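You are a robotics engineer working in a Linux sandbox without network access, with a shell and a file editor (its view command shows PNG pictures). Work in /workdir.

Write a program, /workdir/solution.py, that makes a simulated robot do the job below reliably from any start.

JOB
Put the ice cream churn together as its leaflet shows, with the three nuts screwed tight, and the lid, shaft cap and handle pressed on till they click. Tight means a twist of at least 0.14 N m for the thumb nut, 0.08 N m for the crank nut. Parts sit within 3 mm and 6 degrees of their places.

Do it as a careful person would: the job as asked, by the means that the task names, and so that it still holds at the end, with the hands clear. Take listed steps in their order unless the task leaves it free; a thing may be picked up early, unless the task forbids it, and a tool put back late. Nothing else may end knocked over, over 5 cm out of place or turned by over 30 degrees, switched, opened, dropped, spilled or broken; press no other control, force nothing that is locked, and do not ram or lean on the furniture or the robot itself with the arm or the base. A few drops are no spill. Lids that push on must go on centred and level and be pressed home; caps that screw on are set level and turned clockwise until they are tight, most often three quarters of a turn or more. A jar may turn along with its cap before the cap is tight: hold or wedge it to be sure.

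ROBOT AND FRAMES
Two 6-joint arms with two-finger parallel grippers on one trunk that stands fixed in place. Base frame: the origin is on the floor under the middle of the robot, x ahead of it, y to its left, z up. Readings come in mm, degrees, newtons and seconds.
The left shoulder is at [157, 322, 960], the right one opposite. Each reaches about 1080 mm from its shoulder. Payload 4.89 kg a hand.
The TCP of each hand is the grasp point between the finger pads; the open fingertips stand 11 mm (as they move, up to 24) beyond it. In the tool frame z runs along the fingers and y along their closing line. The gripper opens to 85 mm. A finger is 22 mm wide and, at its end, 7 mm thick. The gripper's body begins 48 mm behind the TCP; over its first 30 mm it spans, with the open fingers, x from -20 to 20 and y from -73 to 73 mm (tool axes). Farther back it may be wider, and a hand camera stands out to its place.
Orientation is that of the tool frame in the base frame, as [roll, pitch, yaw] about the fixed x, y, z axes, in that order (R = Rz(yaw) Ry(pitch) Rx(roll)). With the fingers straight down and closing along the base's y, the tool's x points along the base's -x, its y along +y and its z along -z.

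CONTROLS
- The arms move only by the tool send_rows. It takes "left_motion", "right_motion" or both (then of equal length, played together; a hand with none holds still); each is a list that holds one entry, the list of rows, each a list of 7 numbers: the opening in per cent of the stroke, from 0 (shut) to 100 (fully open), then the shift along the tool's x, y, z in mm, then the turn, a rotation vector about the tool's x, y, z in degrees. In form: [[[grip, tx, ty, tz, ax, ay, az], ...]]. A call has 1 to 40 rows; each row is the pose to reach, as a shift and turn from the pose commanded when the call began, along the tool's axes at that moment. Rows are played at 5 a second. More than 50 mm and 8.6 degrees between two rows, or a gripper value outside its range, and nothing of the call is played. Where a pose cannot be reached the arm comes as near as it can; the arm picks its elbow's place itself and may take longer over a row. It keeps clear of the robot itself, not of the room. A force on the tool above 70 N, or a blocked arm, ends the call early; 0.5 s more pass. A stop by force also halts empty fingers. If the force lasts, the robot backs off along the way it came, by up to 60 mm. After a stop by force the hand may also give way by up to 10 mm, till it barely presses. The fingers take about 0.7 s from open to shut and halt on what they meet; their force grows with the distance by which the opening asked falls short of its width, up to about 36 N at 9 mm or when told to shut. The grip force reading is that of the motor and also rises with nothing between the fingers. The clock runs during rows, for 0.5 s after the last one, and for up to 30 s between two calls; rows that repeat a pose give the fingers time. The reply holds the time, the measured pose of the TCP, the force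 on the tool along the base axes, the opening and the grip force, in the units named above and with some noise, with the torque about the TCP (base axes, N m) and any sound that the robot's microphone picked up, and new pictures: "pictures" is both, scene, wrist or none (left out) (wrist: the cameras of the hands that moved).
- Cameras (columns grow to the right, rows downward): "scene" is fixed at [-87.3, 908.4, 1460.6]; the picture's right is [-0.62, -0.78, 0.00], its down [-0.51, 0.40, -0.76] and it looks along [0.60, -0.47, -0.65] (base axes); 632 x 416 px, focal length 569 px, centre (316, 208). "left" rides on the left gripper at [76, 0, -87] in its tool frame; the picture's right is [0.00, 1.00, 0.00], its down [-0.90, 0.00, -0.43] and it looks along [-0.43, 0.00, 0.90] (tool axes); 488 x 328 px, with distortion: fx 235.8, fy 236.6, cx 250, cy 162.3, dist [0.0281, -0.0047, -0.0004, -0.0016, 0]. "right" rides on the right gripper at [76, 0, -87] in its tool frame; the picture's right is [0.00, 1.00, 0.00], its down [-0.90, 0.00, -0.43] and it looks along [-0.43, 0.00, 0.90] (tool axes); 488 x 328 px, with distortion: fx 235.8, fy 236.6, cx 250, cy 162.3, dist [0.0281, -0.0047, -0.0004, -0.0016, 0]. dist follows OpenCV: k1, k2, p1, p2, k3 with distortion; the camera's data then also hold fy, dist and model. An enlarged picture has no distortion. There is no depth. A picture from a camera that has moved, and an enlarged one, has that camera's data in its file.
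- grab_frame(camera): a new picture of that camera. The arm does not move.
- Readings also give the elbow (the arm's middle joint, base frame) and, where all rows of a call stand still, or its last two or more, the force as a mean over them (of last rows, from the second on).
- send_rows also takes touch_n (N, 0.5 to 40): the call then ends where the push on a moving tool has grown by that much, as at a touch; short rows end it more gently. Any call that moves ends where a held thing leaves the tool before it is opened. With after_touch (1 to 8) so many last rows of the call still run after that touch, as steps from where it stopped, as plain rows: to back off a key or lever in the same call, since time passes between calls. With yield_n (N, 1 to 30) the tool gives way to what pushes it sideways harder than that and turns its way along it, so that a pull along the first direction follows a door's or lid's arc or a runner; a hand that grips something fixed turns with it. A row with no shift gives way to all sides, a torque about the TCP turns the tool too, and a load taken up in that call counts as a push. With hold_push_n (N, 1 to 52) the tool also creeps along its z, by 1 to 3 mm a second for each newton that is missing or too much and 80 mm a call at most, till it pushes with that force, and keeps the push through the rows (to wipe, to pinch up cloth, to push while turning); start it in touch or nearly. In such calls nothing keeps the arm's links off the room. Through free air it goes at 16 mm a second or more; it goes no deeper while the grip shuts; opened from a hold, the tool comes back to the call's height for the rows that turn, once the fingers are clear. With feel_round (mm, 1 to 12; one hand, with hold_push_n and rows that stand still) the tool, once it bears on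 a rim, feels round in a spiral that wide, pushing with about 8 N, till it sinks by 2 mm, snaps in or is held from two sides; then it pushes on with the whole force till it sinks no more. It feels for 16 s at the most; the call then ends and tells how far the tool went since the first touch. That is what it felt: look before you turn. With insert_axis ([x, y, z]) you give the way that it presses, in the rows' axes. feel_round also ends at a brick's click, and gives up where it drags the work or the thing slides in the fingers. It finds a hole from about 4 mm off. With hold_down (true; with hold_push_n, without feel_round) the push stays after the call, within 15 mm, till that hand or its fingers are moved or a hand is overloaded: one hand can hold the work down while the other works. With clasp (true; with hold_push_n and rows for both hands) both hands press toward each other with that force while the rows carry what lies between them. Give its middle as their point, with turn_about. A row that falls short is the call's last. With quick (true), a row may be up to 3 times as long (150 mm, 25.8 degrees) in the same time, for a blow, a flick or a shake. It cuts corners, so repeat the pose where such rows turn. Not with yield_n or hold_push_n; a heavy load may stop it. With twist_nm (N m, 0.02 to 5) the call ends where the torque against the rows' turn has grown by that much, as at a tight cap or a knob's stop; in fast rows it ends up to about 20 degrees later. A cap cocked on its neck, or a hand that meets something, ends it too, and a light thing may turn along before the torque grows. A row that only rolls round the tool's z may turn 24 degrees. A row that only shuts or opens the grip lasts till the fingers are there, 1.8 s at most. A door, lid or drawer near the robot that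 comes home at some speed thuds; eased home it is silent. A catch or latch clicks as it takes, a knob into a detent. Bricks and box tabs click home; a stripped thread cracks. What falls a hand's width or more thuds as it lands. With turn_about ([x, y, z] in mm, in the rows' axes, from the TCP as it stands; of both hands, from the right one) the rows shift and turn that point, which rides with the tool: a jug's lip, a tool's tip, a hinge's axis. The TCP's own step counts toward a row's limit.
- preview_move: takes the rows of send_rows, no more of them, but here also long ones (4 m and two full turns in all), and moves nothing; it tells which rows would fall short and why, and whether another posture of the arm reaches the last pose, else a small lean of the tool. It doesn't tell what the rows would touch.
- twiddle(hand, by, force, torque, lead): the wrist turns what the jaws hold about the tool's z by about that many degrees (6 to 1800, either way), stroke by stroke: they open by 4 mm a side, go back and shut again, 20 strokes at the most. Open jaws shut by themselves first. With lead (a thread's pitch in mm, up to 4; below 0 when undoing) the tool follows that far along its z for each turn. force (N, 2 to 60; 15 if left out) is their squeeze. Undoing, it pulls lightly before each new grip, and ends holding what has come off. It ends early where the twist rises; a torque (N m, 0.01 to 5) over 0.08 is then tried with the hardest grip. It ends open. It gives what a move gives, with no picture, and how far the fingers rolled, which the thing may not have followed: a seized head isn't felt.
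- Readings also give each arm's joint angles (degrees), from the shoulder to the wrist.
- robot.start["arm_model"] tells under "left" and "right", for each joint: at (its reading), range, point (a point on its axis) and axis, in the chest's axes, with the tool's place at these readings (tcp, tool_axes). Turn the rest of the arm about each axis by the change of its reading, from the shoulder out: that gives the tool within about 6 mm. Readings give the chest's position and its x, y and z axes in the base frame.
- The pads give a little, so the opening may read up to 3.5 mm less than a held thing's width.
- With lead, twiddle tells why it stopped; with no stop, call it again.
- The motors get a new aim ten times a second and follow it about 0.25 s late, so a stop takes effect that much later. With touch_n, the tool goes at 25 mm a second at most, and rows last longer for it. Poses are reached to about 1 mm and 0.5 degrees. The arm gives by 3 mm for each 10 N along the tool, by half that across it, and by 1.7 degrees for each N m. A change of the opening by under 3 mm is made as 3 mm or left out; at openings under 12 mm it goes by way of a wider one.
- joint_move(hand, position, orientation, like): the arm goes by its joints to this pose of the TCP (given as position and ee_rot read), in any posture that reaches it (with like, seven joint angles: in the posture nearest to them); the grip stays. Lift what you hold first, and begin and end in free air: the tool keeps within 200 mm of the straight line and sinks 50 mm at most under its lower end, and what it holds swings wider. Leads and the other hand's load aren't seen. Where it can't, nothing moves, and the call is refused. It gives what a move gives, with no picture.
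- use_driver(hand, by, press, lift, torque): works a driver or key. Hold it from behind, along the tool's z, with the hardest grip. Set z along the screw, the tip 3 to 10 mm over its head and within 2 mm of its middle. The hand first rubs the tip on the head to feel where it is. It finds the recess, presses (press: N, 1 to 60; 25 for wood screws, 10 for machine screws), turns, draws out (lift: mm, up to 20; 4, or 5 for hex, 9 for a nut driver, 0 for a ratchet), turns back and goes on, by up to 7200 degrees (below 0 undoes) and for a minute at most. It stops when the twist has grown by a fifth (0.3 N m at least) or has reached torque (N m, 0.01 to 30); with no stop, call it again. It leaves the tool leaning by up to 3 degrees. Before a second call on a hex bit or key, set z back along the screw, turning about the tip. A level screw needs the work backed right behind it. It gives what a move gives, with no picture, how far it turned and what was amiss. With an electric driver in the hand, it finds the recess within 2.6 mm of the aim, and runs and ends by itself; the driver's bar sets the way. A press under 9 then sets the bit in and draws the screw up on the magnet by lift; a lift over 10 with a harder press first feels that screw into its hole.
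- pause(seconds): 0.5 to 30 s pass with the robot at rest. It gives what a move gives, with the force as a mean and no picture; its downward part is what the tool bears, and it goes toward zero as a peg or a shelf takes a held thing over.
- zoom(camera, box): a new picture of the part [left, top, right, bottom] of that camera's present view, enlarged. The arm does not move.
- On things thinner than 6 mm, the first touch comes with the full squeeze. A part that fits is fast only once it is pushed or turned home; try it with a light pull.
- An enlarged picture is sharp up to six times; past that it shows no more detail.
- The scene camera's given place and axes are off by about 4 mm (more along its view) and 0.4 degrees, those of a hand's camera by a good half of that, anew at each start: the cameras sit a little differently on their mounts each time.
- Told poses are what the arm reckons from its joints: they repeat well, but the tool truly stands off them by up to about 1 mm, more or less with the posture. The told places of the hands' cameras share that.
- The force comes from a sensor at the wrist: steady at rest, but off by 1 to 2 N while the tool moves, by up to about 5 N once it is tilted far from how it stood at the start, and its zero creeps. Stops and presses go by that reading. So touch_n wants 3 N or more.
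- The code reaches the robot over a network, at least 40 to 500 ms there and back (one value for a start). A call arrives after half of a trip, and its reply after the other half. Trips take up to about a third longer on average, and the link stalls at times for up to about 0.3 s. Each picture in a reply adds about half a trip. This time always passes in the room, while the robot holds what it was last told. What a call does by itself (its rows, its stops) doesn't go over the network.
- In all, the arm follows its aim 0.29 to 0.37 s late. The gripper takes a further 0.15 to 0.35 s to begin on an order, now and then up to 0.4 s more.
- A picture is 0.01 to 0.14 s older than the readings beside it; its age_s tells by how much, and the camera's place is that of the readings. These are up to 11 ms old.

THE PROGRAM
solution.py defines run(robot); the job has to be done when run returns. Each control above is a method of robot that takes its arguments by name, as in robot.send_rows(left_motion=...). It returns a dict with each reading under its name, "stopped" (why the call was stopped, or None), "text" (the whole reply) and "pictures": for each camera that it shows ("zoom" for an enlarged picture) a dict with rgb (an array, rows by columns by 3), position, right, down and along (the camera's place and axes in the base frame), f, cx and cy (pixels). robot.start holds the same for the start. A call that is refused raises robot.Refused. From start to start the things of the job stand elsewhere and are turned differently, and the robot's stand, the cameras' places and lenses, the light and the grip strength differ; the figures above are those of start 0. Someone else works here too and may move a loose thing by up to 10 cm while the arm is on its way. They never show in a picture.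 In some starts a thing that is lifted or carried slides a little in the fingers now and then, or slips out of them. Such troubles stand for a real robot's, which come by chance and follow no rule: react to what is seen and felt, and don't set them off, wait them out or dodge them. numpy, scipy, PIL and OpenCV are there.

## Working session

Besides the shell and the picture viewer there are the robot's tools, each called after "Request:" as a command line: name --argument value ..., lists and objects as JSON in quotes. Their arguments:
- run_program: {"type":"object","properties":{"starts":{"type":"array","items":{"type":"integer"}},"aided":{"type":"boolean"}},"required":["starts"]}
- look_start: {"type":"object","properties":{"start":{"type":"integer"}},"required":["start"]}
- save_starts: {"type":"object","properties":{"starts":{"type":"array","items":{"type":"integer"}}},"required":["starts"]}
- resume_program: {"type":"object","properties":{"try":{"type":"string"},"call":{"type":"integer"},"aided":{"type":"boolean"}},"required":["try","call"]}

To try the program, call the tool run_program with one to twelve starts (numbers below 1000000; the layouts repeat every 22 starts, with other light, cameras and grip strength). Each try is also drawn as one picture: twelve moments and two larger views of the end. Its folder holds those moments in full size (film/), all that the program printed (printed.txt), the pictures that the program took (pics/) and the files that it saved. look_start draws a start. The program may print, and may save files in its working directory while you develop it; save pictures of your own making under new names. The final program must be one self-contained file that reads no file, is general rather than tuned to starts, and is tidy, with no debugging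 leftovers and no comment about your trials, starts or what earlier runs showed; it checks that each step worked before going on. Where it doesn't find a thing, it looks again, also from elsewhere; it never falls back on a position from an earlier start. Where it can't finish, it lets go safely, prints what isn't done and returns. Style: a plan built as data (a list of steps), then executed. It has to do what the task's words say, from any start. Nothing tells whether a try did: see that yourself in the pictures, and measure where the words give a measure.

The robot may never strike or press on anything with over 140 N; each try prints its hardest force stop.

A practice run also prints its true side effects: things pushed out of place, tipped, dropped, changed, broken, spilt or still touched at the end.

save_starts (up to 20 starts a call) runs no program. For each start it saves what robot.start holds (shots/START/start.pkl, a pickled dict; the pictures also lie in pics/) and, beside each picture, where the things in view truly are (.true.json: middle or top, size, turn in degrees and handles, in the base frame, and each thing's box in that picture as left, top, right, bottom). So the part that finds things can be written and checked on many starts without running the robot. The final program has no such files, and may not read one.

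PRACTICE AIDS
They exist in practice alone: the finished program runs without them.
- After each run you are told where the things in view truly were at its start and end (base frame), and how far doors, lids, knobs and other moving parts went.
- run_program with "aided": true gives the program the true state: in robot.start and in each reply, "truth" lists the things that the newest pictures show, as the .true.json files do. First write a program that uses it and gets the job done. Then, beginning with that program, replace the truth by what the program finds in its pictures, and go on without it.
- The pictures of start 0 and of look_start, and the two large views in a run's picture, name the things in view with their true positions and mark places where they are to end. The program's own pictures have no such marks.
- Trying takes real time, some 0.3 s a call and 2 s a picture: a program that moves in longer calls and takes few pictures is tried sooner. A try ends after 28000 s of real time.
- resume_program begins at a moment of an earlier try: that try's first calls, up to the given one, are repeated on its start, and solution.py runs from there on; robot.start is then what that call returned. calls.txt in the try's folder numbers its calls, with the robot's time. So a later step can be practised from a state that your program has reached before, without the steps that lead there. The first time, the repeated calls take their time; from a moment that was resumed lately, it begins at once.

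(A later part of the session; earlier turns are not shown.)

```bash
cd /workdir; sed -n 430,845p dev/job.py
```

```text
        (shape, others), standing = self.subject(part), part.pose.tilt < 20
        turning = min(turning, shape.period / 2) if standing else turning
        pivot = part.pose.p if part.mounted else part.middle
        poses = [swung(part.pose, pivot, angle) for angle in np.arange(-(turning // 4), turning // 4 + 1) * 4]
        pose, _ = search(shape, poses, views, disc_of(reach, 1.0), 1.5, others)
        spread = (*spread[:5], spread[5] if turning else 0.01)
        if turning and standing and shape.period < 360:
            pose, _ = fit(shape, Pose(pose.p, part.pose.R), views, (*spread[:5], 0.01), others, (4,))
            pose = best_turn(shape, pose, views, turning, others)
        pose, quality = fit(shape, pose, views, spread, others)
        if part.kind in HEXAGONS:
            pose, quality = fit(shape, in_phase(part, pose, views, others), views, spread, others)
        note("measure", part.name, quality, pose.p, pose.yaw, pose.tilt, "moved", pose.p - part.pose.p, wrap(pose.yaw - part.pose.yaw), truth(self, part))  #DBG
        show(part, pose, views, others)  #DBG
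        return pose, quality

    def overhead(self, point):
        """A tool pose with the fingertips at a point and the most room, as near the present roll as can be."""
        poses = [Pose(point + UP * fingertip(12), tool_axes(self.arm.aim.yaw + 180 + angle))
                 for angle in sorted(range(-180, 180, 15), key=abs)]
        return first_or_best(poses, self.free, 10)[0] or poses[0]

    def inspect(self, point, focus):
        """Go over a point of the work and measure the tub. Returns close views of the points in focus."""
        for _ in range(2):
            local, home = self.tub.pose.inv()(np.vstack([point, focus])), unit(level(self.arm.base - point))
            hovers = (self.overhead(point + UP * rise + home * pull)
                      for rise, pull in ((0, 0), (15, 0), (30, 0), (30, 30), (50, 70)))
            hover, _ = first_or_best(hovers, self.free, 8)
            if hover is None:
                raise Trouble("the work is out of reach")
            whole, close = self.sight(hover, self.tub_outline(), focus)
            pose, quality = self.measure(self.tub, whole, 12, 14, (4, 4, 0.7, 0.01, 0.01, 3))
            if quality > 0.55:
                self.relocate(self.tub, pose)
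                return close
            self.hunt(self.tub)
            point, focus = self.tub.pose(local[0]), self.tub.pose(local[1:])
        raise Trouble("the tub cannot be made out")


# ---------------------------------------------------------------- taking and carrying

class Grasp(NamedTuple):
    tool: Pose  # in the part's frame
    width: float
    line: float
    lean: float  # about the closing line; at 0 the hand comes from the part's top
    slack: float = 18.0

    @property
    def gape(self):
        return min(STROKE, self.width + self.slack)


def grasps(part, grips, leans):
    """Grasps from above whose closing line is about level."""
    up, own = part.pose.R[2], boxes_of(part.shape, Pose())
    for grip in grips:
        lines = (bearing(up) + 90, bearing(up) - 90) if grip.lines is ALL_ROUND and abs(up[2]) < 0.96 else grip.lines
        widths = (grip.width + 3, min(STROKE, grip.width + 18))
        hand = np.vstack([hand_balls(width) for width in widths])
        tips = [[x, side * (width / 2 + 7), fingertip(width)]
                for width in widths for x in (-11, 11) for side in (-1, 1)]
        for line, lean in ((line, lean) for line in lines if abs(up @ heading(line)) < 0.35 for lean in leans):
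            R = turn("z", line - 90) @ turn("y", lean) @ np.diag([-1.0, 1.0, -1.0])
            if up @ R[:, 2] < -0.45:
                contact = np.array([np.clip(-15 * up @ R[:, 0], -5, 5), 0, fingertip(grip.width) - grip.depth])
                shift = heading(line) * grip.aside + heading(line + 90) * grip.shy * np.sign(heading(line)[1])
                tool = Pose([grip.along, 0, grip.height] + shift - R @ contact, R)
                least = max(0.0, TABLE_Z + 2 - (part.pose @ tool)(tips)[:, 2].min())
                for rise in np.arange(least, max(least, 2.5) + 0.1, 1.2) if least < grip.depth + 2 else ():
                    if clearance(own, carried(hand, tool.shifted(up * rise))) > 0:
                        yield Grasp(tool.shifted(up * rise), grip.width, line, lean)
                        break


def end_grasps(part):
    """Grasps by the two ends of a short round part that lies on its side."""
    axis, width = part.pose.R[:, 2], part.shape.height
    for flip in (90, -90) if abs(axis[2]) < 0.25 and part.shape.size < 26 else ():
        for lean in (0, 15, -15, 30, -30):
            R = tool_axes(bearing(axis) + flip) @ turn("y", lean)
            tips = [*part.middle[:2], max(TABLE_Z + 2.5 + 11 * abs(R[2, 0]), part.middle[2] - 7)]
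            yield Grasp(part.pose.inv() @ Pose(tips - R[:, 2] * fingertip(width), R), width, 0, 0)


def approach(goal):
    """The poses from a hover down to a grasp."""
    return [goal @ Pose([0, 0, -back]) for back in (55, 40, 25, 12, 0)]


def tipped(line, tip):
    """The axes of a part that is tipped from upright about a closing line."""
    return turn("y", tip) @ turn("z", 90 - line)


@cache
def toppling(shape, line):
    """For each whole degree of tip about a closing line, the tip at which the part comes to rest."""
    tips = np.radians(np.arange(360))
    ups = np.outer(-np.sin(tips), heading(line - 90)) + np.outer(np.cos(tips), UP)
    heights = ups @ shape.bulk.mean(0) - (ups @ shape.corners.T).min(1)

    def settle(tip):
        while heights[tip] > min(heights[tip - 1], heights[(tip + 1) % 360]):
            tip = min((tip - 1) % 360, (tip + 1) % 360, key=heights.__getitem__)
        return tip
    return [settle(tip) for tip in range(360)]


def headroom(tool, gape):
    """The room that the hand has over a table top at height 0. The fingertips may just about touch it."""
    balls = carried(hand_balls(gape), tool)
    gaps = balls[:, 2] - balls[:, 3]
    return min(gaps.min() + 10, gaps[-len(BODY):].min() - 3)


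def best_release(part, grasp):
    """How to let go of a part so that it ends nearest to upright: the cost, its stance, and whether it stays so."""
    rests, options = toppling(part.shape, grasp.line), []
    for tip, rest in enumerate(rests):
        lean, fall = abs(wrap(tip + grasp.lean)), abs(wrap(tip - rest))
        if lean <= MOST_LEAN and (tip == rest or tip % 4 == 0) and rests[tip - 6] == rest == rests[(tip + 6) % 360]:
            options.append((abs(wrap(rest)) / 2.5 + fall / 6 + 5 * (fall > 0) + (lean / 25) ** 2, tip))
    for cost, tip in sorted(options):
        stance = part.resting(tipped(grasp.line, tip))
        if headroom(stance @ grasp.tool, grasp.gape) > 5:
            return cost, stance, tip == rests[tip]
    return np.inf, None, False


class Handler(Scene):
    """Takes parts from the table and puts them down again."""

    def grasp_room(self, part, pose, grasp, without=()):
        """How much room the hand has to take or leave a part at a pose, up to what is of use."""
        goal = pose @ grasp.tool
        poses = [*approach(goal), goal.shifted(UP * (0 if part is self.tub else 20))]
        gap = self.arm.gap(poses, self.obstacles(part, *without, sunk=10), hand_balls(grasp.gape))
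        return min(gap, 10.0, headroom(goal.shifted(-TABLE_Z * UP), grasp.gape), self.arm.spare(*poses))

    def doubt(self, part, grasp):
        """What speaks against a grasp because one like it has come to nothing."""
        gaps = [apart(tool, part.pose @ grasp.tool) for _, tool in self.misses]
        return 6 * sum(distance < 10 and angle < 25 for distance, angle in gaps)

    def spots(self, part, near, pull):
        """Free places on the table within easy reach, the best first; each mm from near costs pull mm of room."""
        boxes, rated = self.obstacles(part)[1:], []
        for x in range(-240, 20, 30):
            for y in range(-300, 301, 30):
                spot = self.table([x, y, 0])
                balls = np.array([[*(spot + UP * z), part.shape.size * 0.5 + z / 2] for z in (10, 60, 110, 160)])
                if 400 < np.linalg.norm(level(spot - self.arm.base)) < 800:
                    cost = pull * np.linalg.norm(level(spot - near)) + 8 * (x < -220)
                    rated.append((min(clearance(boxes, balls), 35) - cost, spot))
        return [spot for _, spot in sorted(rated, key=lambda pair: -pair[0])]

    def place_for(self, part, grasp, stance):
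        """A free place to leave the part, held so, in this stance (if lying, with its top toward the arm); or None."""
        roll = self.arm.roll(part.pose @ grasp.tool)

        def merit(place):
            room, facing = self.grasp_room(part, place, grasp), place.R[:, 2] @ unit(level(self.arm.base - place.p))
            return room + 3 * facing - abs(self.arm.roll(place @ grasp.tool) - roll) / 100 if room > 5 else -np.inf

        for spot in self.spots(part, part.middle, 0.025)[:6]:
            place, _ = first_or_best((upright(spot, yaw) @ stance for yaw in range(0, 360, 20)), merit, np.inf)
            if place:
                return place
        return None

    def locate(self, part, grasp):
        """Look at a loose part from over a grasp. Tells whether it lies so that the grasp will do."""
        before = part.pose
        self.misses.append((part.middle, before @ grasp.tool))
        self.spread(grasp.gape)
        hovers = (before @ grasp.tool @ Pose([0, 0, -back]) for back in (55, 70, 85, 100))
        hover, _ = first_or_best(hovers, self.free, 2)
        (views,) = self.sight(hover or before @ grasp.tool, ball(part.middle, part.shape.size + 8))
        rocking = 0.01 if before.tilt < 0.1 else 2.0
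        pose, quality = self.measure(part, views, 8, 24, (4, 4, 1.0, rocking, rocking, 5))
        colour = colour_match(part, pose, views[-1:], self.hue, self.things(part))
        note("colour", colour)  #DBG
        if quality < (0.55 if colour < 0.15 or part is self.tub else 0.4):
            part.astray = True
            return False
        if part.upset and part.kind in COUNTERSINKS and abs(pose.R[2, 2]) > 0.9:
            pose = right_way_up(part, pose, views)
        self.relocate(part, pose)
        distance, angle = apart(pose @ grasp.tool, before @ grasp.tool)
        return distance < 10 and angle < 30 and self.grasp_room(part, pose, grasp) > 1

    def back_off(self, by=55):
        """Draw the hand back along its fingers, as far as it reaches."""
        arm = self.arm
        while by > 5 and arm.spare(arm.aim @ Pose([0, 0, -by])) < 2:
            by -= 5
        self.move(arm.line(arm.aim, arm.aim @ Pose([0, 0, -by]), step=25, eased=True))
        arm.aim = arm.pose

    def lift_clear(self):
        """Raise the held part till it is clear of what it stood on or in."""
        arm = self.arm
        rises = [rise for rise in range(CARRY_HEIGHT, 140, 5) if arm.spare(arm.aim.shifted(UP * rise)) > 0] or [10]
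        rise = next((rise for rise in rises if self.free(arm.aim.shifted(UP * rise)) > 4), rises[0])
        self.move(arm.line(arm.aim, arm.aim.shifted(UP * rise), step=10))
        arm.aim = arm.pose

    def close_on(self, part, grasp):
        """Go down to a part that has just been located and close the fingers on it."""
        arm, goal = self.arm, part.pose @ grasp.tool
        touched = arm.play(arm.path(arm.aim, approach(goal)[1], goal, step=5, swing=5), touch_n=5)
        if touched and apart(arm.pose, goal)[0] > 2:
            part.astray = True
            raise Trouble(f"the fingers met something on their way to the {part.name}")
        arm.grip(0)
        note("take", part.name, arm.opening, (arm.pose.inv() @ part.pose).p - grasp.tool.inv().p, grasp.lean, truth(self, part))  #DBG
        if not -4.5 < arm.opening - grasp.width < 3:
            arm.grip(grasp.gape)
            part.astray = True
            raise Trouble(f"the fingers missed the {part.name}")

    def take(self, part, grasp):
        self.close_on(part, grasp)
        hold, contact = self.arm.pose.inv() @ part.pose, grasp.tool([0, 0, fingertip(grasp.width) - 5])
        hold.p[1] -= hold(contact)[1]  # the fingers draw it to their middle
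        self.held, self.hold, self.held_width, part.mounted, self.misses = part, hold, self.arm.opening, False, []
        sabotage(self)  #DBG
        self.lift_clear()
        self.check_hold()

    def check_hold(self):
        """Look at the part in the hand and note how it sits."""
        arm, shape = self.arm, self.held.shape
        view = arm.look((arm.pose @ self.hold)(ball(shape.centre, shape.size + 9)))
        self.hold = view.tool.inv() @ in_hand(shape, view.tool @ self.hold, view)
        show(self.held, view.tool @ self.hold, [view], ())  #DBG

    def let_go(self, slack):
        part = self.held
        part.pose, self.held = self.arm.pose @ self.hold, None
        self.arm.grip(min(STROKE, self.held_width + slack))
        self.arm.aim = self.arm.pose

    def lower(self, goal, touch=4.0, step=2.5):
        """Go straight to a pose unless the hand meets something first; tells whether it did."""
        arm = self.arm
        step = max(step, np.linalg.norm(goal.p - arm.aim.p) / 39)
        return bool(self.move(arm.line(arm.aim, goal, step=step, swing=3), touch_n=touch))

    def set_down(self, place):
        """Stand the held part on the table."""
        part = self.held
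        self.go((place @ self.hold.inv()).shifted(CARRY_HEIGHT * UP))
        self.check_hold()
        self.lower((place @ self.hold.inv()).shifted(-5 * UP))
        self.let_go(18)
        part.pose = place
        self.back_off()

    def put_aside(self):
        """Leave the held part on a free place, upright if the hand can do that."""
        part, tool = self.held, self.hold.inv()
        part.pose, grasp = self.arm.pose @ self.hold, Grasp(tool, self.held_width, 0, 0)
        place = self.place_for(part, grasp, Pose()) or self.place_for(part, grasp, part.resting(part.pose.R))
        if place is None:
            raise Trouble(f"there is no free place for the {part.name}")
        self.set_down(place)

    def righting_ways(self, part, without=()):
        """Ways to take a part and leave it upright, or nearer to that: cost, grasp, stance and whether it stays so."""
        for grasp in grasps(part, part.grips, range(-180, 180, 10)):
            room = self.grasp_room(part, part.pose, grasp, without)
            if room > 2:
                cost, stance, steady = best_release(part, grasp)
                cost += ((180 - (part.pose @ grasp.tool).tilt) / 25) ** 2 + 3 * (grasp.width != part.grip.width)
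                yield cost - room + (0 if steady or part.upset else 30), grasp, stance, steady

    def cramped_ways(self, part, without=()):
        """The like for getting a part out of a tight place as it lies: with the fingers less open, off its middle."""
        for centred in (*grasps(part, part.grips, range(-180, 180, 15)), *end_grasps(part)):
            across = part.pose.R.T @ unit(level((part.pose @ centred.tool).R[:, 0]))
            for shift in (0, 3, -3, 6, -6) if centred.lean % 180 == 0 or part.pose.tilt < 20 else (0,):
                grasp = centred._replace(tool=centred.tool.shifted(across * shift), slack=8)
                room = self.grasp_room(part, part.pose, grasp, without)
                if room > 1.3:
                    yield abs(shift) / 3 - min(room, 4), grasp, part.resting(part.pose.R), True

    def shunt(self, part):
        """Try to move a part to a free place within easy reach. Tells whether there is a grasp for it."""
        for ways in (self.righting_ways, self.cramped_ways):
            for _, grasp, stance, steady in sorted(ways(part), key=lambda way: way[0] + self.doubt(part, way[1]))[:12]:
                place = stance and self.place_for(part, grasp, stance)
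                if place:
                    note("shunt", part.name, ways.__name__, part.pose.tilt, grasp.width, grasp.line, grasp.lean, 180 - (part.pose @ grasp.tool).tilt, "->", stance.tilt, steady, 180 - (place @ grasp.tool).tilt)  #DBG
                    if self.locate(part, grasp):
                        self.take(part, grasp)
                        self.set_down(place)
                        part.astray, part.upset = not steady, part.upset or stance.tilt > 1
                    return True
        return False

    def tub_reach(self, pose):
        """The reach to spare over the posts and the middle of a tub that stands so."""
        tops = pose([[-76, 0, 216], [76, 0, 216], [0, 0, 282]])
        return self.arm.spare(*[Pose(top, tool_axes(bearing(self.arm.base - top))) for top in tops])

    def tub_places(self, space):
        """Places near the tub's that are within reach, the best first: those that leave most room round some balls."""
        tub, riders = self.tub, self.riders(self.tub)
        boxes = self.obstacles(tub, *riders)[1:]
        work = [one for part in (tub, *riders) for one in boxes_of(part.shape, part.pose)]

        def rim_gap(point):
            return clearance(boxes, np.array([[*(point + UP * z), 58 + z / 20] for z in (10, 70)]))

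        def possible(pose):
            x, y, _ = self.table.inv()(pose.p)
            swept = (rim_gap(tub.pose.p + (pose.p - tub.pose.p) * share) for share in (0.4, 0.7, 1))
            handy = -200 < x < 0 and abs(y) < 250 and self.tub_reach(pose) > 18
            return handy and min(swept) >= min(4, rim_gap(tub.pose.p))

        def merit(pose):
            distance, angle = apart(pose, tub.pose)
            return min(clearance(work, carried(space, tub.pose @ pose.inv())), 30) - distance / 4 - angle / 10

        places = (swung(tub.pose, tub.pose.p, angle).shifted(reach * heading(way)) for angle in (0, 25, -25)
                  for reach in (25, 35, 45, 60, 80, 110, 140) for way in range(0, 360, 15))
        return sorted(filter(possible, places), key=merit, reverse=True)

    def slide_tub(self, space):
        """Slide the tub by its wall or by a post to a better place, away from some balls."""
        arm, tub = self.arm, self.tub
        options = [*grasps(tub, tub.grips[:1], (0, 15, -15, 30, -30)), *grasps(tub, tub.grips[1:], (55, -55, 62, -62))]
        options = [(room, grasp) for grasp in options for room in [self.grasp_room(tub, tub.pose, grasp)] if room > 2]
        for place in self.tub_places(space)[:60]:
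            way, room = first_or_best(
                options, lambda way: min(way[0], self.grasp_room(tub, place, way[1], self.riders(tub))), 8)
            if room > 2:
                break
        else:
            raise Trouble("the tub cannot be moved to a better place")
        grasp = way[1]
        if self.locate(tub, grasp):
            self.close_on(tub, grasp)
            hold = arm.aim.inv() @ tub.pose
            arm.play(arm.line(arm.aim, place @ hold.inv(), step=4, swing=3), touch_n=15)
            self.relocate(tub, upright([*(arm.aim @ hold).p[:2], TABLE_Z], (arm.aim @ hold).yaw))
            arm.grip(grasp.gape)
            self.back_off()
            self.inspect(tub.pose(UP * 190), self.tub_outline())

    def make_room(self, part):
        """Move away what keeps the hand from a part."""
        others, options = self.placed(part) if part.on_table else self.loose(part), []
        for _, grasp, *_ in (*self.righting_ways(part, others), *self.cramped_ways(part, others)):
            poses = approach(part.pose @ grasp.tool)
            hands = [carried(hand_balls(grasp.gape), pose) for pose in poses[::2]]
            space = np.vstack([*hands, *self.arm.links(poses[::4])[1]])
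            gaps = {other: clearance(boxes_of(other.shape, other.pose), space) for other in others}
            blockers = {self.tub if other.mounted else other for other in others if gaps[other] < 4}
            if blockers:
                cost = 15 * len(blockers) + 20 * (self.tub in blockers) - min(gaps.values()) / 2
                options.append((cost - 3 * self.grasp_room(part, part.pose, grasp, others), blockers, space))
        stuck = set()
        for _, blockers, space in sorted(options, key=lambda option: option[0]):
            other = min(blockers, key=lambda other: other.shape.size)
            if blockers & stuck:
                continue
            if other is self.tub:
                return self.slide_tub(space)
            if self.shunt(other):
                return None
            stuck.add(other)
        part.astray = True
        raise Trouble(f"the {part.name} cannot be taken where it lies")


# ---------------------------------------------------------------- putting together

class Fitter(Handler):
    """Carries out the steps of the plan."""

    def seats(self, step):
        base = self.parts[step.onto].pose
        return [upright(base(step.seat), yaw) for yaw in step.yaws(self.parts)]

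    def seat_room(self, step, goal):
        """How much room the hand has over a seat, up to what is of use."""
        part = self.parts[step.part]
        poses = [goal.shifted(UP * rise) for rise in np.linspace(5, step.entry + 22, 5)]
        gap = self.arm.gap(poses, self.obstacles(part), hand_balls(min(STROKE, part.grip.width + 9)))
        return min(gap, 6.0, self.arm.spare(*poses) / 2)

    def best_seat(self, step, hold, roll):
        """The seat that suits this hold best, coming from this roll of the wrist, and its merit."""
        def merit(seat):
            goal = seat @ hold.inv()
            room = self.seat_room(step, goal)
            pin_near = unit(level(self.arm.base - seat.p)) @ seat.R[:, 0] if step.yaws is across_tub else 0
            return room + 3 * pin_near - abs(self.arm.roll(goal) - roll) / 300 if room > 1 else -np.inf
        return first_or_best(self.seats(step), merit, np.inf)

    def direct_grasp(self, step, part):
        """The best grasp from the part's top that also serves to mount it, or None."""
        best, now = (-np.inf, None), self.arm.roll(self.arm.aim)
        for grasp in grasps(part, [part.grip], [0]) if part.pose.tilt < 25 else ():
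            room, roll = self.grasp_room(part, part.pose, grasp), self.arm.roll(part.pose @ grasp.tool)
            merit = room - abs(roll - now) / 300 - abs(roll) / 200 - self.doubt(part, grasp)
            if room > 1.5 and merit + 9 > best[0]:
                merit += self.best_seat(step, grasp.tool.inv(), roll)[1]
                best = max(best, (merit, grasp), key=lambda pair: pair[0])
        return best[1]
```

```bash
cd /workdir; sed -n 916,1217p dev/job.py
```

```text
    def bring(self, step):
        """Carry the held part over its seat and check that the work is still there. Returns the seat."""
        arm, tub = self.arm, self.tub
        seat, _ = self.best_seat(step, self.hold, arm.roll(arm.aim))
        if seat is None:
            raise Trouble(f"the hand cannot get at the seat of the {step.part}")
        hover = (seat @ self.hold.inv()).shifted(UP * (step.entry + 14))
        self.go(*self.way_up(hover), hover)
        view = self.past_hand(arm.look(self.tub_outline()))
        shape, others = self.subject(tub)
        pose, quality = fit(shape, tub.pose, [view], (2, 2, 0.2, 0.01, 0.01, 1), others, (4, 2))
        note("bring", quality, pose.p - tub.pose.p, wrap(pose.yaw - tub.pose.yaw), truth(self, tub))  #DBG
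        show(tub, pose, [view], self.things(tub))  #DBG
        if quality < 0.4 or max(apart(pose, tub.pose)) > 2.5:
            tub.astray = True
            raise Trouble("the tub has moved")
        self.check_hold()
        return seat

    def shortfall(self, step, seat):
        """How much higher the held part is than it stands on its seat."""
        return (self.arm.pose @ self.hold).p[2] - seat.p[2] - step.stand

    def insert(self, step, seat):
        """Lower the held part onto its seat, feeling about where it catches, and let it go there."""
        arm, part, home = self.arm, self.held, min(4.5, 0.55 * (step.entry - step.stand))
        mouth = (seat @ self.hold.inv()).shifted(UP * step.entry)
        if step.beside == "dasher":
            mouth = mouth.shifted(level(self.top_of(self.parts["dasher"]) - seat.p))
        for rise in (11, 4):
            self.move(arm.line(arm.aim, mouth.shifted(UP * rise), step=8, swing=5))
            arm.aim = arm.pose
        if step.entry > 15:
            self.lower(mouth.shifted(-5 * UP), step=1.5)
        spins = (0, 5, -5) if step.yaws not in (any_way, across_tub) else (0,)
        for k, (offset, spin) in enumerate(zip([0 * UP] * len(spins) + FEELING, cycle(spins))):
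            down = (swung(seat, seat.p, spin) @ self.hold.inv()).shifted(offset + UP * (step.stand - 6))
            if k:
                self.move(arm.path(arm.aim, arm.aim.shifted(2 * UP), Pose([*down.p[:2], arm.aim.p[2] + 2], down.R)))
            for touch in (4, 10):
                self.lower(down, touch)
                note("insert", step.part, k, touch, self.shortfall(step, seat), arm.force, truth(self, part))  #DBG
                if self.shortfall(step, seat) < -3.5 or abs(arm.opening - self.held_width) > 2.2:
                    part.upset = True
                    raise Trouble(f"the {part.name} has missed its seat")
                if self.shortfall(step, seat) < 1:
                    break
            if self.shortfall(step, seat) >= 1 and (self.shortfall(step, seat) < home or k % 6 == 0):
                self.check_hold()  # a part that has slid in the fingers is not where it seems to be
            if self.shortfall(step, seat) < home:
                self.let_go(9)
                part.pose, part.mounted = upright(seat.p + UP * step.stand, part.pose.yaw), True
                return
        raise Trouble(f"the {part.name} does not go onto its seat")

    def top_of(self, part):
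        return part.pose(UP * part.shape.height)

    def press(self, step, part):
        """Push on the part with the fingertips, harder and harder, till it clicks."""
        arm = self.arm
        if "snap" not in arm.sounds:
            top = Pose(self.top_of(part) + UP * fingertip(12), self.overhead(self.top_of(part) + UP * 15).R)
            width = 14 if part.kind == "lid" else 0
            over = arm.aim.shifted(UP * max(0, top.p[2] + 8 - arm.aim.p[2]))
            arm.play(arm.path(arm.aim, over, top.shifted(8 * UP), step=12))
            arm.grip(width)
            arm.aim = arm.pose
            if not self.lower(top.shifted(-8 * UP), step=2) or abs(arm.pose.p[2] - top.p[2]) > 5:
                raise Trouble(f"the {part.name} is not under the fingertips")
            zero = arm.force[2]
            note("top", arm.pose.p[2] - top.p[2])  #DBG
            for force in (14, 22, 30, 38, 45, 52, 55):
                depth = max(0.5, GIVE * (force + zero - arm.force[2]))
                arm.play(arm.line(arm.aim, arm.aim.shifted(-UP * depth), step=2))
                note("press", force, arm.pose.p[2] - top.p[2], arm.force, arm.sounds)  #DBG
                if "snap" in arm.sounds or arm.reply["stopped"]:
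                    break
            arm.play(arm.line(arm.aim, top.shifted(4 * UP), step=5))
        if "snap" not in arm.sounds:
            raise Trouble(f"the {part.name} did not click")

    def sweep(self, part, tool):
        """The widest range of the wrist's roll in which the hand can turn round a nut."""
        arm, boxes = self.arm, self.obstacles(part, self.tub)
        best = run = []
        for roll in range(-165, 166, 5):
            clear = arm.gap([swung(tool, tool.p, roll - arm.roll(tool))], boxes, hand_balls(part.grip.width + 7)) > 2.5
            run = run + [roll] if clear else []
            best = max(best, run, key=len)
        if len(best) < 10:
            raise Trouble(f"there is no room to turn the {part.name}")
        return best[0], best[-1]

    def twirl(self, axis, roll, pitch=0.0, pace=22.0):
        """Rows that turn the hand on a nut's axis to this roll of the wrist, following the thread."""
        arm = self.arm
        start, by = Pose([*axis[:2], arm.aim.p[2]], tool_axes(arm.aim.yaw + 180)), roll - arm.roll(arm.aim)
        return [swung(start, start.p, angle).shifted(UP * pitch * angle / 360)
                for angle in np.linspace(0, by, int(abs(by) / pace) + 2)[1:]]

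    def regrip(self, part, axis, roll):
        """Open, turn back and take the nut again."""
        arm, back = self.arm, self.twirl(axis, roll)
        arm.play([arm.aim, *back, back[-1], back[-1]], [part.grip.width + 7] * (len(back) + 2) + [0], quick=True)
        if abs(arm.opening - part.grip.width) > 4:
            raise Trouble(f"the {part.name} is not between the fingers")

    def screw(self, step, part):
        """Turn a nut down, stroke by stroke, and then little by little till it takes its twist.

        Turning off the nut's axis would rock the tub, so each stroke is centred by the pull felt in the last one."""
        arm, axis = self.arm, part.pose.p
        left = axis[2] - self.seats(step)[0].p[2]
        height = part.grip.height + fingertip(part.grip.width) - part.grip.depth
        tool = Pose(axis + UP * height, tool_axes(arm.aim.yaw + 180))
        low, high = self.sweep(part, tool.shifted(-UP * left))
        note("sweep", low, high, left)  #DBG
        if np.linalg.norm(arm.aim.p - tool.p) > 10:
            self.spread(part.grip.width + 9)
            self.go(swung(tool, axis, high - arm.roll(tool)).shifted(25 * UP))
            tool = Pose(tool.p, arm.aim.R)
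        if self.lower(tool):
            raise Trouble(f"the fingers met something on their way to the {part.name}")
        arm.wait()
        zero, idle, stroke = arm.force, [arm.moment[2]], SHORT_STROKE
        self.regrip(part, axis, high)
        arm.play([arm.aim.shifted(-UP)])
        while left > -3:
            end, brisk = max(low, high - stroke), (left - 0.9) * 360 / step.pitch
            if brisk > 40:
                stopped = arm.play(self.twirl(axis, max(end, high - brisk), step.pitch), twist_nm=0.12, quick=True)
            else:
                stopped = arm.play(self.twirl(axis, end, step.pitch, 6), twist_nm=0.1)
            left -= step.pitch * max(0.0, high - arm.roll(arm.aim)) / 360
            note("stroke", left, arm.force - zero, axis, arm.moment, stopped)  #DBG
            if stopped and left > 2.5:
                raise Trouble(f"the {part.name} sticks high on its thread")
            if stopped:
                return self.tighten(step, part, axis, (low, high), float(np.median(idle)))
            idle.append(arm.moment[2])
            pull = level(arm.force - zero)
            axis, stroke = axis + np.clip(0.2 * pull, -1, 1), LONG_STROKE if np.linalg.norm(pull) < 3 else SHORT_STROKE
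            self.regrip(part, axis, high)
        raise Trouble(f"the {part.name} does not draw tight")

    def tighten(self, step, part, axis, rolls, zero):
        """Turn on by small steps till the nut resists with more than the twist asked."""
        arm, twists, best = self.arm, [0.0, 0.0], 0.0
        for count in range(45):
            if arm.roll(arm.aim) < rolls[0]:
                self.regrip(part, axis, rolls[1])
            arm.play(self.twirl(axis, arm.roll(arm.aim) - 1.5) * 2)
            twists.append(arm.moment[2] - zero)
            best = max(best, np.mean(twists[-3:]))
            note("tighten", arm.roll(arm.pose), arm.force, arm.moment, zero, best)  #DBG
            if best > step.twist + (0.05 if count < 30 else 0.025):
                arm.grip(part.grip.width + 7)
                return
        raise Trouble(f"the {part.name} does not take its twist")

    def on_seat(self, step, part, rise):
        """Look whether a part stands on its seat, at most rise over it. None if it is not seen there at all."""
        views = self.inspect(self.top_of(part) + UP * 30, ball(part.middle, part.shape.size + 16))
        seat, fits = Pose(self.seats(step)[0].p, part.pose.R), []
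        leaning = 2.0 if part.kind in ("dasher", "crank") else 0.5
        for height in sorted({0.0, step.stand, step.entry / 2, step.entry}):
            part.pose = seat.shifted(UP * height)
            fits.append(self.measure(part, views, 2, 32, (1, 1, 2, leaning, leaning, 4)))
            if fits[-1][1] > 0.7:
                break
        pose, quality = max(fits, key=lambda pair: pair[1])
        note("offset", part.name, quality, pose.p - seat.p, pose.tilt)  #DBG
        if quality < 0.4:
            part.pose = seat
            return None
        part.pose, offset = pose, pose.p - seat.p
        return np.linalg.norm(level(offset)) < step.play and -3.5 < offset[2] < rise and pose.tilt < 8

    def withdraw(self):
        """Get the hand, with what it holds, clear of the work."""
        if self.held:
            self.lift_clear()
        else:
            self.back_off(45)

    def mount(self, step):
        """Carry out one step and check it; after a mishap, take stock and try again."""
        part, self.arm.sounds = self.parts[step.part], ""
        for attempt in range(ATTEMPTS):
            try:
                if attempt:
                    self.take_stock(step, part)
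                if not part.mounted:
                    self.fetch(step, part, step.onto == "tub" and not attempt)
                    self.insert(step, self.bring(step))
                if step.finish:
                    getattr(self, step.finish)(step, part)
                self.withdraw()
                if self.on_seat(step, part, 2.5) or step.finish:  # a click or a tight thread says more than a picture
                    return
                raise Trouble(f"the {part.name} is not on its seat")
            except Lost:
                raise
            except Trouble as trouble:
                print(trouble)
                note("TROUBLE", trouble)  #DBG
        raise Trouble(f"the {part.name} could not be mounted")

    def loosen(self):
        """Open fingers that are shut on something which they do not carry."""
        if not self.held and self.arm.width == 0 and self.arm.opening > 3:
            self.arm.grip(min(STROKE, self.arm.opening + 8))

    def take_stock(self, step, part):
        """After a mishap: empty the hand, and see whether a part that was let go at its seat is there."""
        self.loosen()
        if self.held or self.free(self.arm.aim) < MARGIN:
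            self.withdraw()
        if self.held:
            return self.put_aside()
        seat = self.seats(step)[0]
        if part.pose and (part.mounted or np.linalg.norm(level(part.pose.p - seat.p)) < 5):
            part.pose, part.mounted, part.astray = upright(seat.p, part.pose.yaw), True, False
            seen = self.on_seat(step, part, step.stand + 2.5)
            part.mounted, part.astray = bool(seen), seen is None
        return None

    def turn_crank(self, aim, within):
        """Lead the crank, by its handle or else by the bare peg, till it points this way from the bridge's line."""
        arm, crank, handle, bridge = self.arm, self.parts["crank"], self.parts["handle"], self.parts["bridge"]
        movers, width = ([crank, handle], handle.grip.width) if handle.mounted else ([crank], 8.0)
        for attempt in range(5):
            axis, by = crank.pose.p, wrap(bridge.pose.yaw + aim - crank.pose.yaw)
            if abs(by) < within:
                return
            if attempt == 4:
                raise Trouble("the crank does not follow the hand")
            slack, gape = 3.0, width + 9
            angles = np.linspace(0, by + np.sign(by) * np.degrees(slack / 2 / 66), int(abs(by) / 4.5) + 2)
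            top = (handle.pose(UP * 20) if handle.mounted else crank.pose([66, 0, 16])) + UP * fingertip(width)
            starts = [Pose(top, tool_axes(crank.pose.yaw + flip)) for flip in (0, 180)]
            ways = [[swung(start, axis, angle) for angle in angles] for start in starts]
            way = max(ways, key=lambda way: (np.abs(np.diff([arm.roll(pose) for pose in way])).max() < 30) * 100
                      + max(-99, arm.gap(way, self.obstacles(*movers), hand_balls(gape))))
            self.spread(gape)
            self.go(way[0].shifted(35 * UP))
            if not self.lower(way[0], step=4):
                arm.grip(width + slack)
                arm.play(way[1:], touch_n=6)
                arm.grip(gape)
            turned = wrap(arm.pose.yaw - way[0].yaw)
            for part in (*movers, self.parts["small gear"]):
                part.pose = swung(part.pose, axis, turned)
            self.withdraw()
            views = self.inspect(crank.pose([66, 0, 76]), ball(crank.middle, 60))
            seat = crank.pose.inv() @ movers[-1].pose
            self.refit(crank, views)
            movers[-1].pose = crank.pose @ seat

    def park(self):
        """Take the second arm, which the job does not need, out of the way."""
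        helper = self.helper
        stations = (helper.aim, Pose([330, -700, 1150], tool_axes(-30)), PARKED)
        helper.play(helper.path(*stations, step=100, swing=20, eased=True), quick=True)

    def stand_back(self):
        """Leave nothing in the hand, and take it up and away from the work."""
        if self.held:
            self.lift_clear()
            self.put_aside()
        self.loosen()
        if self.free(self.arm.aim) < MARGIN:
            self.back_off(45)
        self.go(self.raised(self.arm.aim, TRANSIT_HEIGHTS[-1]))


PLAN = [
    ("park the right arm", Fitter.park),
    ("find the parts", Fitter.survey),
    *[(f"mount the {step.part}", partial(Fitter.mount, step=step)) for step in STEPS],
    ("turn the crank to where the leaflet shows it", partial(Fitter.turn_crank, aim=CRANK_BEARING, within=3)),
]


def run(robot):
    if RESUME and robot.start["time_s"]: Fitter.__init__ = lambda *a: None  #DBG
    fitter, to_do = Fitter(robot), list(PLAN)
    fitter, to_do = (resumed(robot), resumed_plan()) if RESUME and robot.start["time_s"] else (fitter, to_do)  #DBG
    try:
        while to_do:
            mark(to_do[0][0], fitter)  #DBG
            to_do[0][1](fitter)
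            to_do.pop(0)
        mark("end", fitter)  #DBG
        print("The churn is put together.")
    except Trouble as trouble:
        print(f"Stopped: {trouble}. Not done: {'; '.join(label for label, _ in to_do)}.")
    try:
        fitter.stand_back()
    except Trouble as trouble:
        print(f"The hand could not be cleared: {trouble}.")
```

```bash
cd /workdir; ls runs | tail -22; cat dev/c.sh; cat dev/v.sh; for r in runs/035* runs/036*; do echo -n "$r: "; sed -n '/mount the large gear/,/mount the shaft cap/p' $r/printed.txt | grep "measure dasher" | awk '{printf "%s ", $4}' ; echo; done
```

```text
030_start128
030_start129
030_start130
030_start131
035_start123
035_start132
035_start133
035_start134
035_start135
035_start136
035_start137
035_start138
035_start139
036_start140
036_start141
036_start142
036_start143
036_start144
036_start146
036_start147
036_start148
036_start151
#!/bin/bash
# c.sh run from to : notes only, inserts folded
W=${W:-140} /workdir/dev/v.sh $1 "$2" "$3" | grep -v '^colour\|^review\|^phase\|^stroke\|^tighten\|^leaflet\|^rival\|^press\|^top\|^countersink' | awk '/^insert/{n++; for(i=1;i<=NF;i++) if($i ~ /^\[/){k=i;break}; if(n<12) printf "%s/%s:%s ", $(k-3),$(k-2),$(k-1); next} {if(n){print ""; n=0}; print}' | sed 's/moved.*//' 
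#!/bin/bash
# v.sh run from to [all] : condensed log
awk "/$2/,/$3/" /workdir/runs/$1/moves.txt | grep -v ' pic ' | { [ -n "$4" ] && cat || grep '^>>'; } | sed -e 's/array(//g; s/stopped in row \([0-9]*\) (left hand): the torque.*one/TWIST\1/; s/stopped in row \([0-9]*\) (left hand): /stop\1 /; s/\.0\([], ]\)/\1/g; s/  */ /g; s/^>> //; s/ 0.00 0.00 / /' | cut -c1-${W:-200}
runs/035_start123: 
runs/035_start132: 
runs/035_start133: 
runs/035_start134: 
runs/035_start135: 
runs/035_start136: 
runs/035_start137: 
runs/035_start138: 
runs/035_start139: 
runs/036_start140: 
runs/036_start141: 
runs/036_start142: 
runs/036_start143: 
runs/036_start144: 
runs/036_start146: 
runs/036_start147: 
runs/036_start148: 
runs/036_start151: 
```

```bash
cd /workdir; for r in runs/035* runs/036* runs/030*; do n=$(basename $r); echo -n "$n: "; W=300 dev/v.sh $n 'mount the large gear' 'mount the shaft cap' 2>/dev/null | grep "^measure dasher" | awk '{printf "%s ", $3}' ; echo; done; W=170 dev/c.sh 036_start142 'mount the large gear' 'mount the shaft cap'
```

```text
035_start123: 0.74 0.35 
035_start132: 0.66 
035_start133: 0.37 
035_start134: 0.42 0.75 
035_start135: 0.43 
035_start136: 0.66 
035_start137: 0.65 
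035_start138: 0.65 
035_start139: 0.67 
036_start140: 0.80 
036_start141: 0.65 
036_start142: 0.42 0.76 
036_start143: 0.68 
036_start144: 0.75 
036_start146: 0.71 
036_start147: 0.62 
036_start148: 0.62 
036_start151: 0.75 
030_start120: 0.69 
030_start121: 
030_start122: 
030_start123: 
030_start124: 
030_start125: 
030_start126: 
030_start127: 0.67 
030_start128: 0.53 
030_start129: 
030_start130: 0.69 0.68 
030_start131: 0.70 
===== mount the large gear call 337 real 1216 cpu 154
measure tub 0.84 [661.2 55.79 740.52] 42.92 0.01 
measure dasher 0.42 [661.36 55.92 756.43] 85.21 0.30 
measure large gear 0.75 [731.54 233.59 740.16] 0.72 0.00 
take large gear 48.80 [ 0.39 0.74 -0.27] 0 
hold (0.76, [-0.76, -0. , -0.25]), [-0.01, 0.18, 0.04])) (0.76, [-0.9 , -0.01, -0.08]), [-0. , 0.06, 0.04]))
bring 0.86 [-0.31 -0.13 -0.11] -0.19 
hold (0.74, [-0.1, -0. , 0.1]), [ 0.04, -0.05, 0. ])) (0.74, [-0.14, -0. , 0.15]), [ 0.05, -0.09, 0. ]))
0/4:14.67 0/10:14.67 
hold (0.74, [ 0.09, -0.01, -0.18]), [0. , 0.08, 0.02])) (0.74, [ 0.14, -0.01, -0.25]), [0. , 0.13, 0.02]))
1/4:14.96 1/10:14.96 2/4:14.76 2/10:14.76 3/4:15.26 3/10:14.76 4/4:14.36 4/10:14.36 5/4:14.66 5/10:14.56 6/4:14.56 
hold (0.77, [ 0.1 , -0.01, -0.22]), [-0. , 2.27, 0.01])) (0.75, [ 0.43, -0.01, -0.49]), [0.01, 3.17, 0.01]))
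7/4:15.41 7/10:15.11 8/4:15.31 8/10:15.11 9/4:16.11 9/10:15.11 10/4:14.51 10/10:14.32 11/4:14.62 11/10:14.23 12/4:16.12 
hold (0.43, [ 0.05, -0. , -0.34]), [0.03, 0.07, 0.02])) (0.76, [ 0.89, -0.01, -1.16]), [0.03, 5.96, 0.01]))
13/4:16.59 13/10:15.12 14/4:12.80 14/10:12.80 15/4:12.70 15/10:12.70 16/4:12.60 16/10:12.50 17/4:12.60 17/10:12.39 
TROUBLE the large gear does not go onto its seat
hold (0.28, [ 0.22, -0.01, -0.13]), [ 0.01, -0.08, -0.06])) (0.75, [ 0.23, 0.01, -4.41]), [ 0.02, 1.41, -0.11]))
measure tub 0.91 [660.93 55.25 739.89] 42.90 0.02 
measure dasher 0.76 [660.79 54.97 755.8 ] 57.20 0.24 
measure large gear 0.82 [623.71 230.58 739.6 ] 0.16 0.00 
take large gear 48.80 [0.07 0.58 0.04] 0 
hold (0.74, [-0.57, -0.02, -0.55]), [0.05, 0.14, 0.03])) (0.74, [-0.64, -0.02, -0.47]), [0.05, 0.08, 0.03]))
bring 0.87 [0.14 0.06 0.01] -0.04 
hold (0.73, [ 0.04, 0.01, -0.05]), [-0.02, -0.11, -0.03])) (0.73, [ 0.04, 0.01, -0.06]), [-0.02, -0.13, -0.03]))
0/4:0.70 
measure tub 0.90 [661.05 55.35 739.68] 43.08 0.02 
measure large gear 0.82 [660.14 54.23 888.53] 27.43 0.16 
offset large gear 0.82 [-0.82 -0.29 0.94] 0.16
===== mount the shaft cap call 449 real 1535 cpu 189
```

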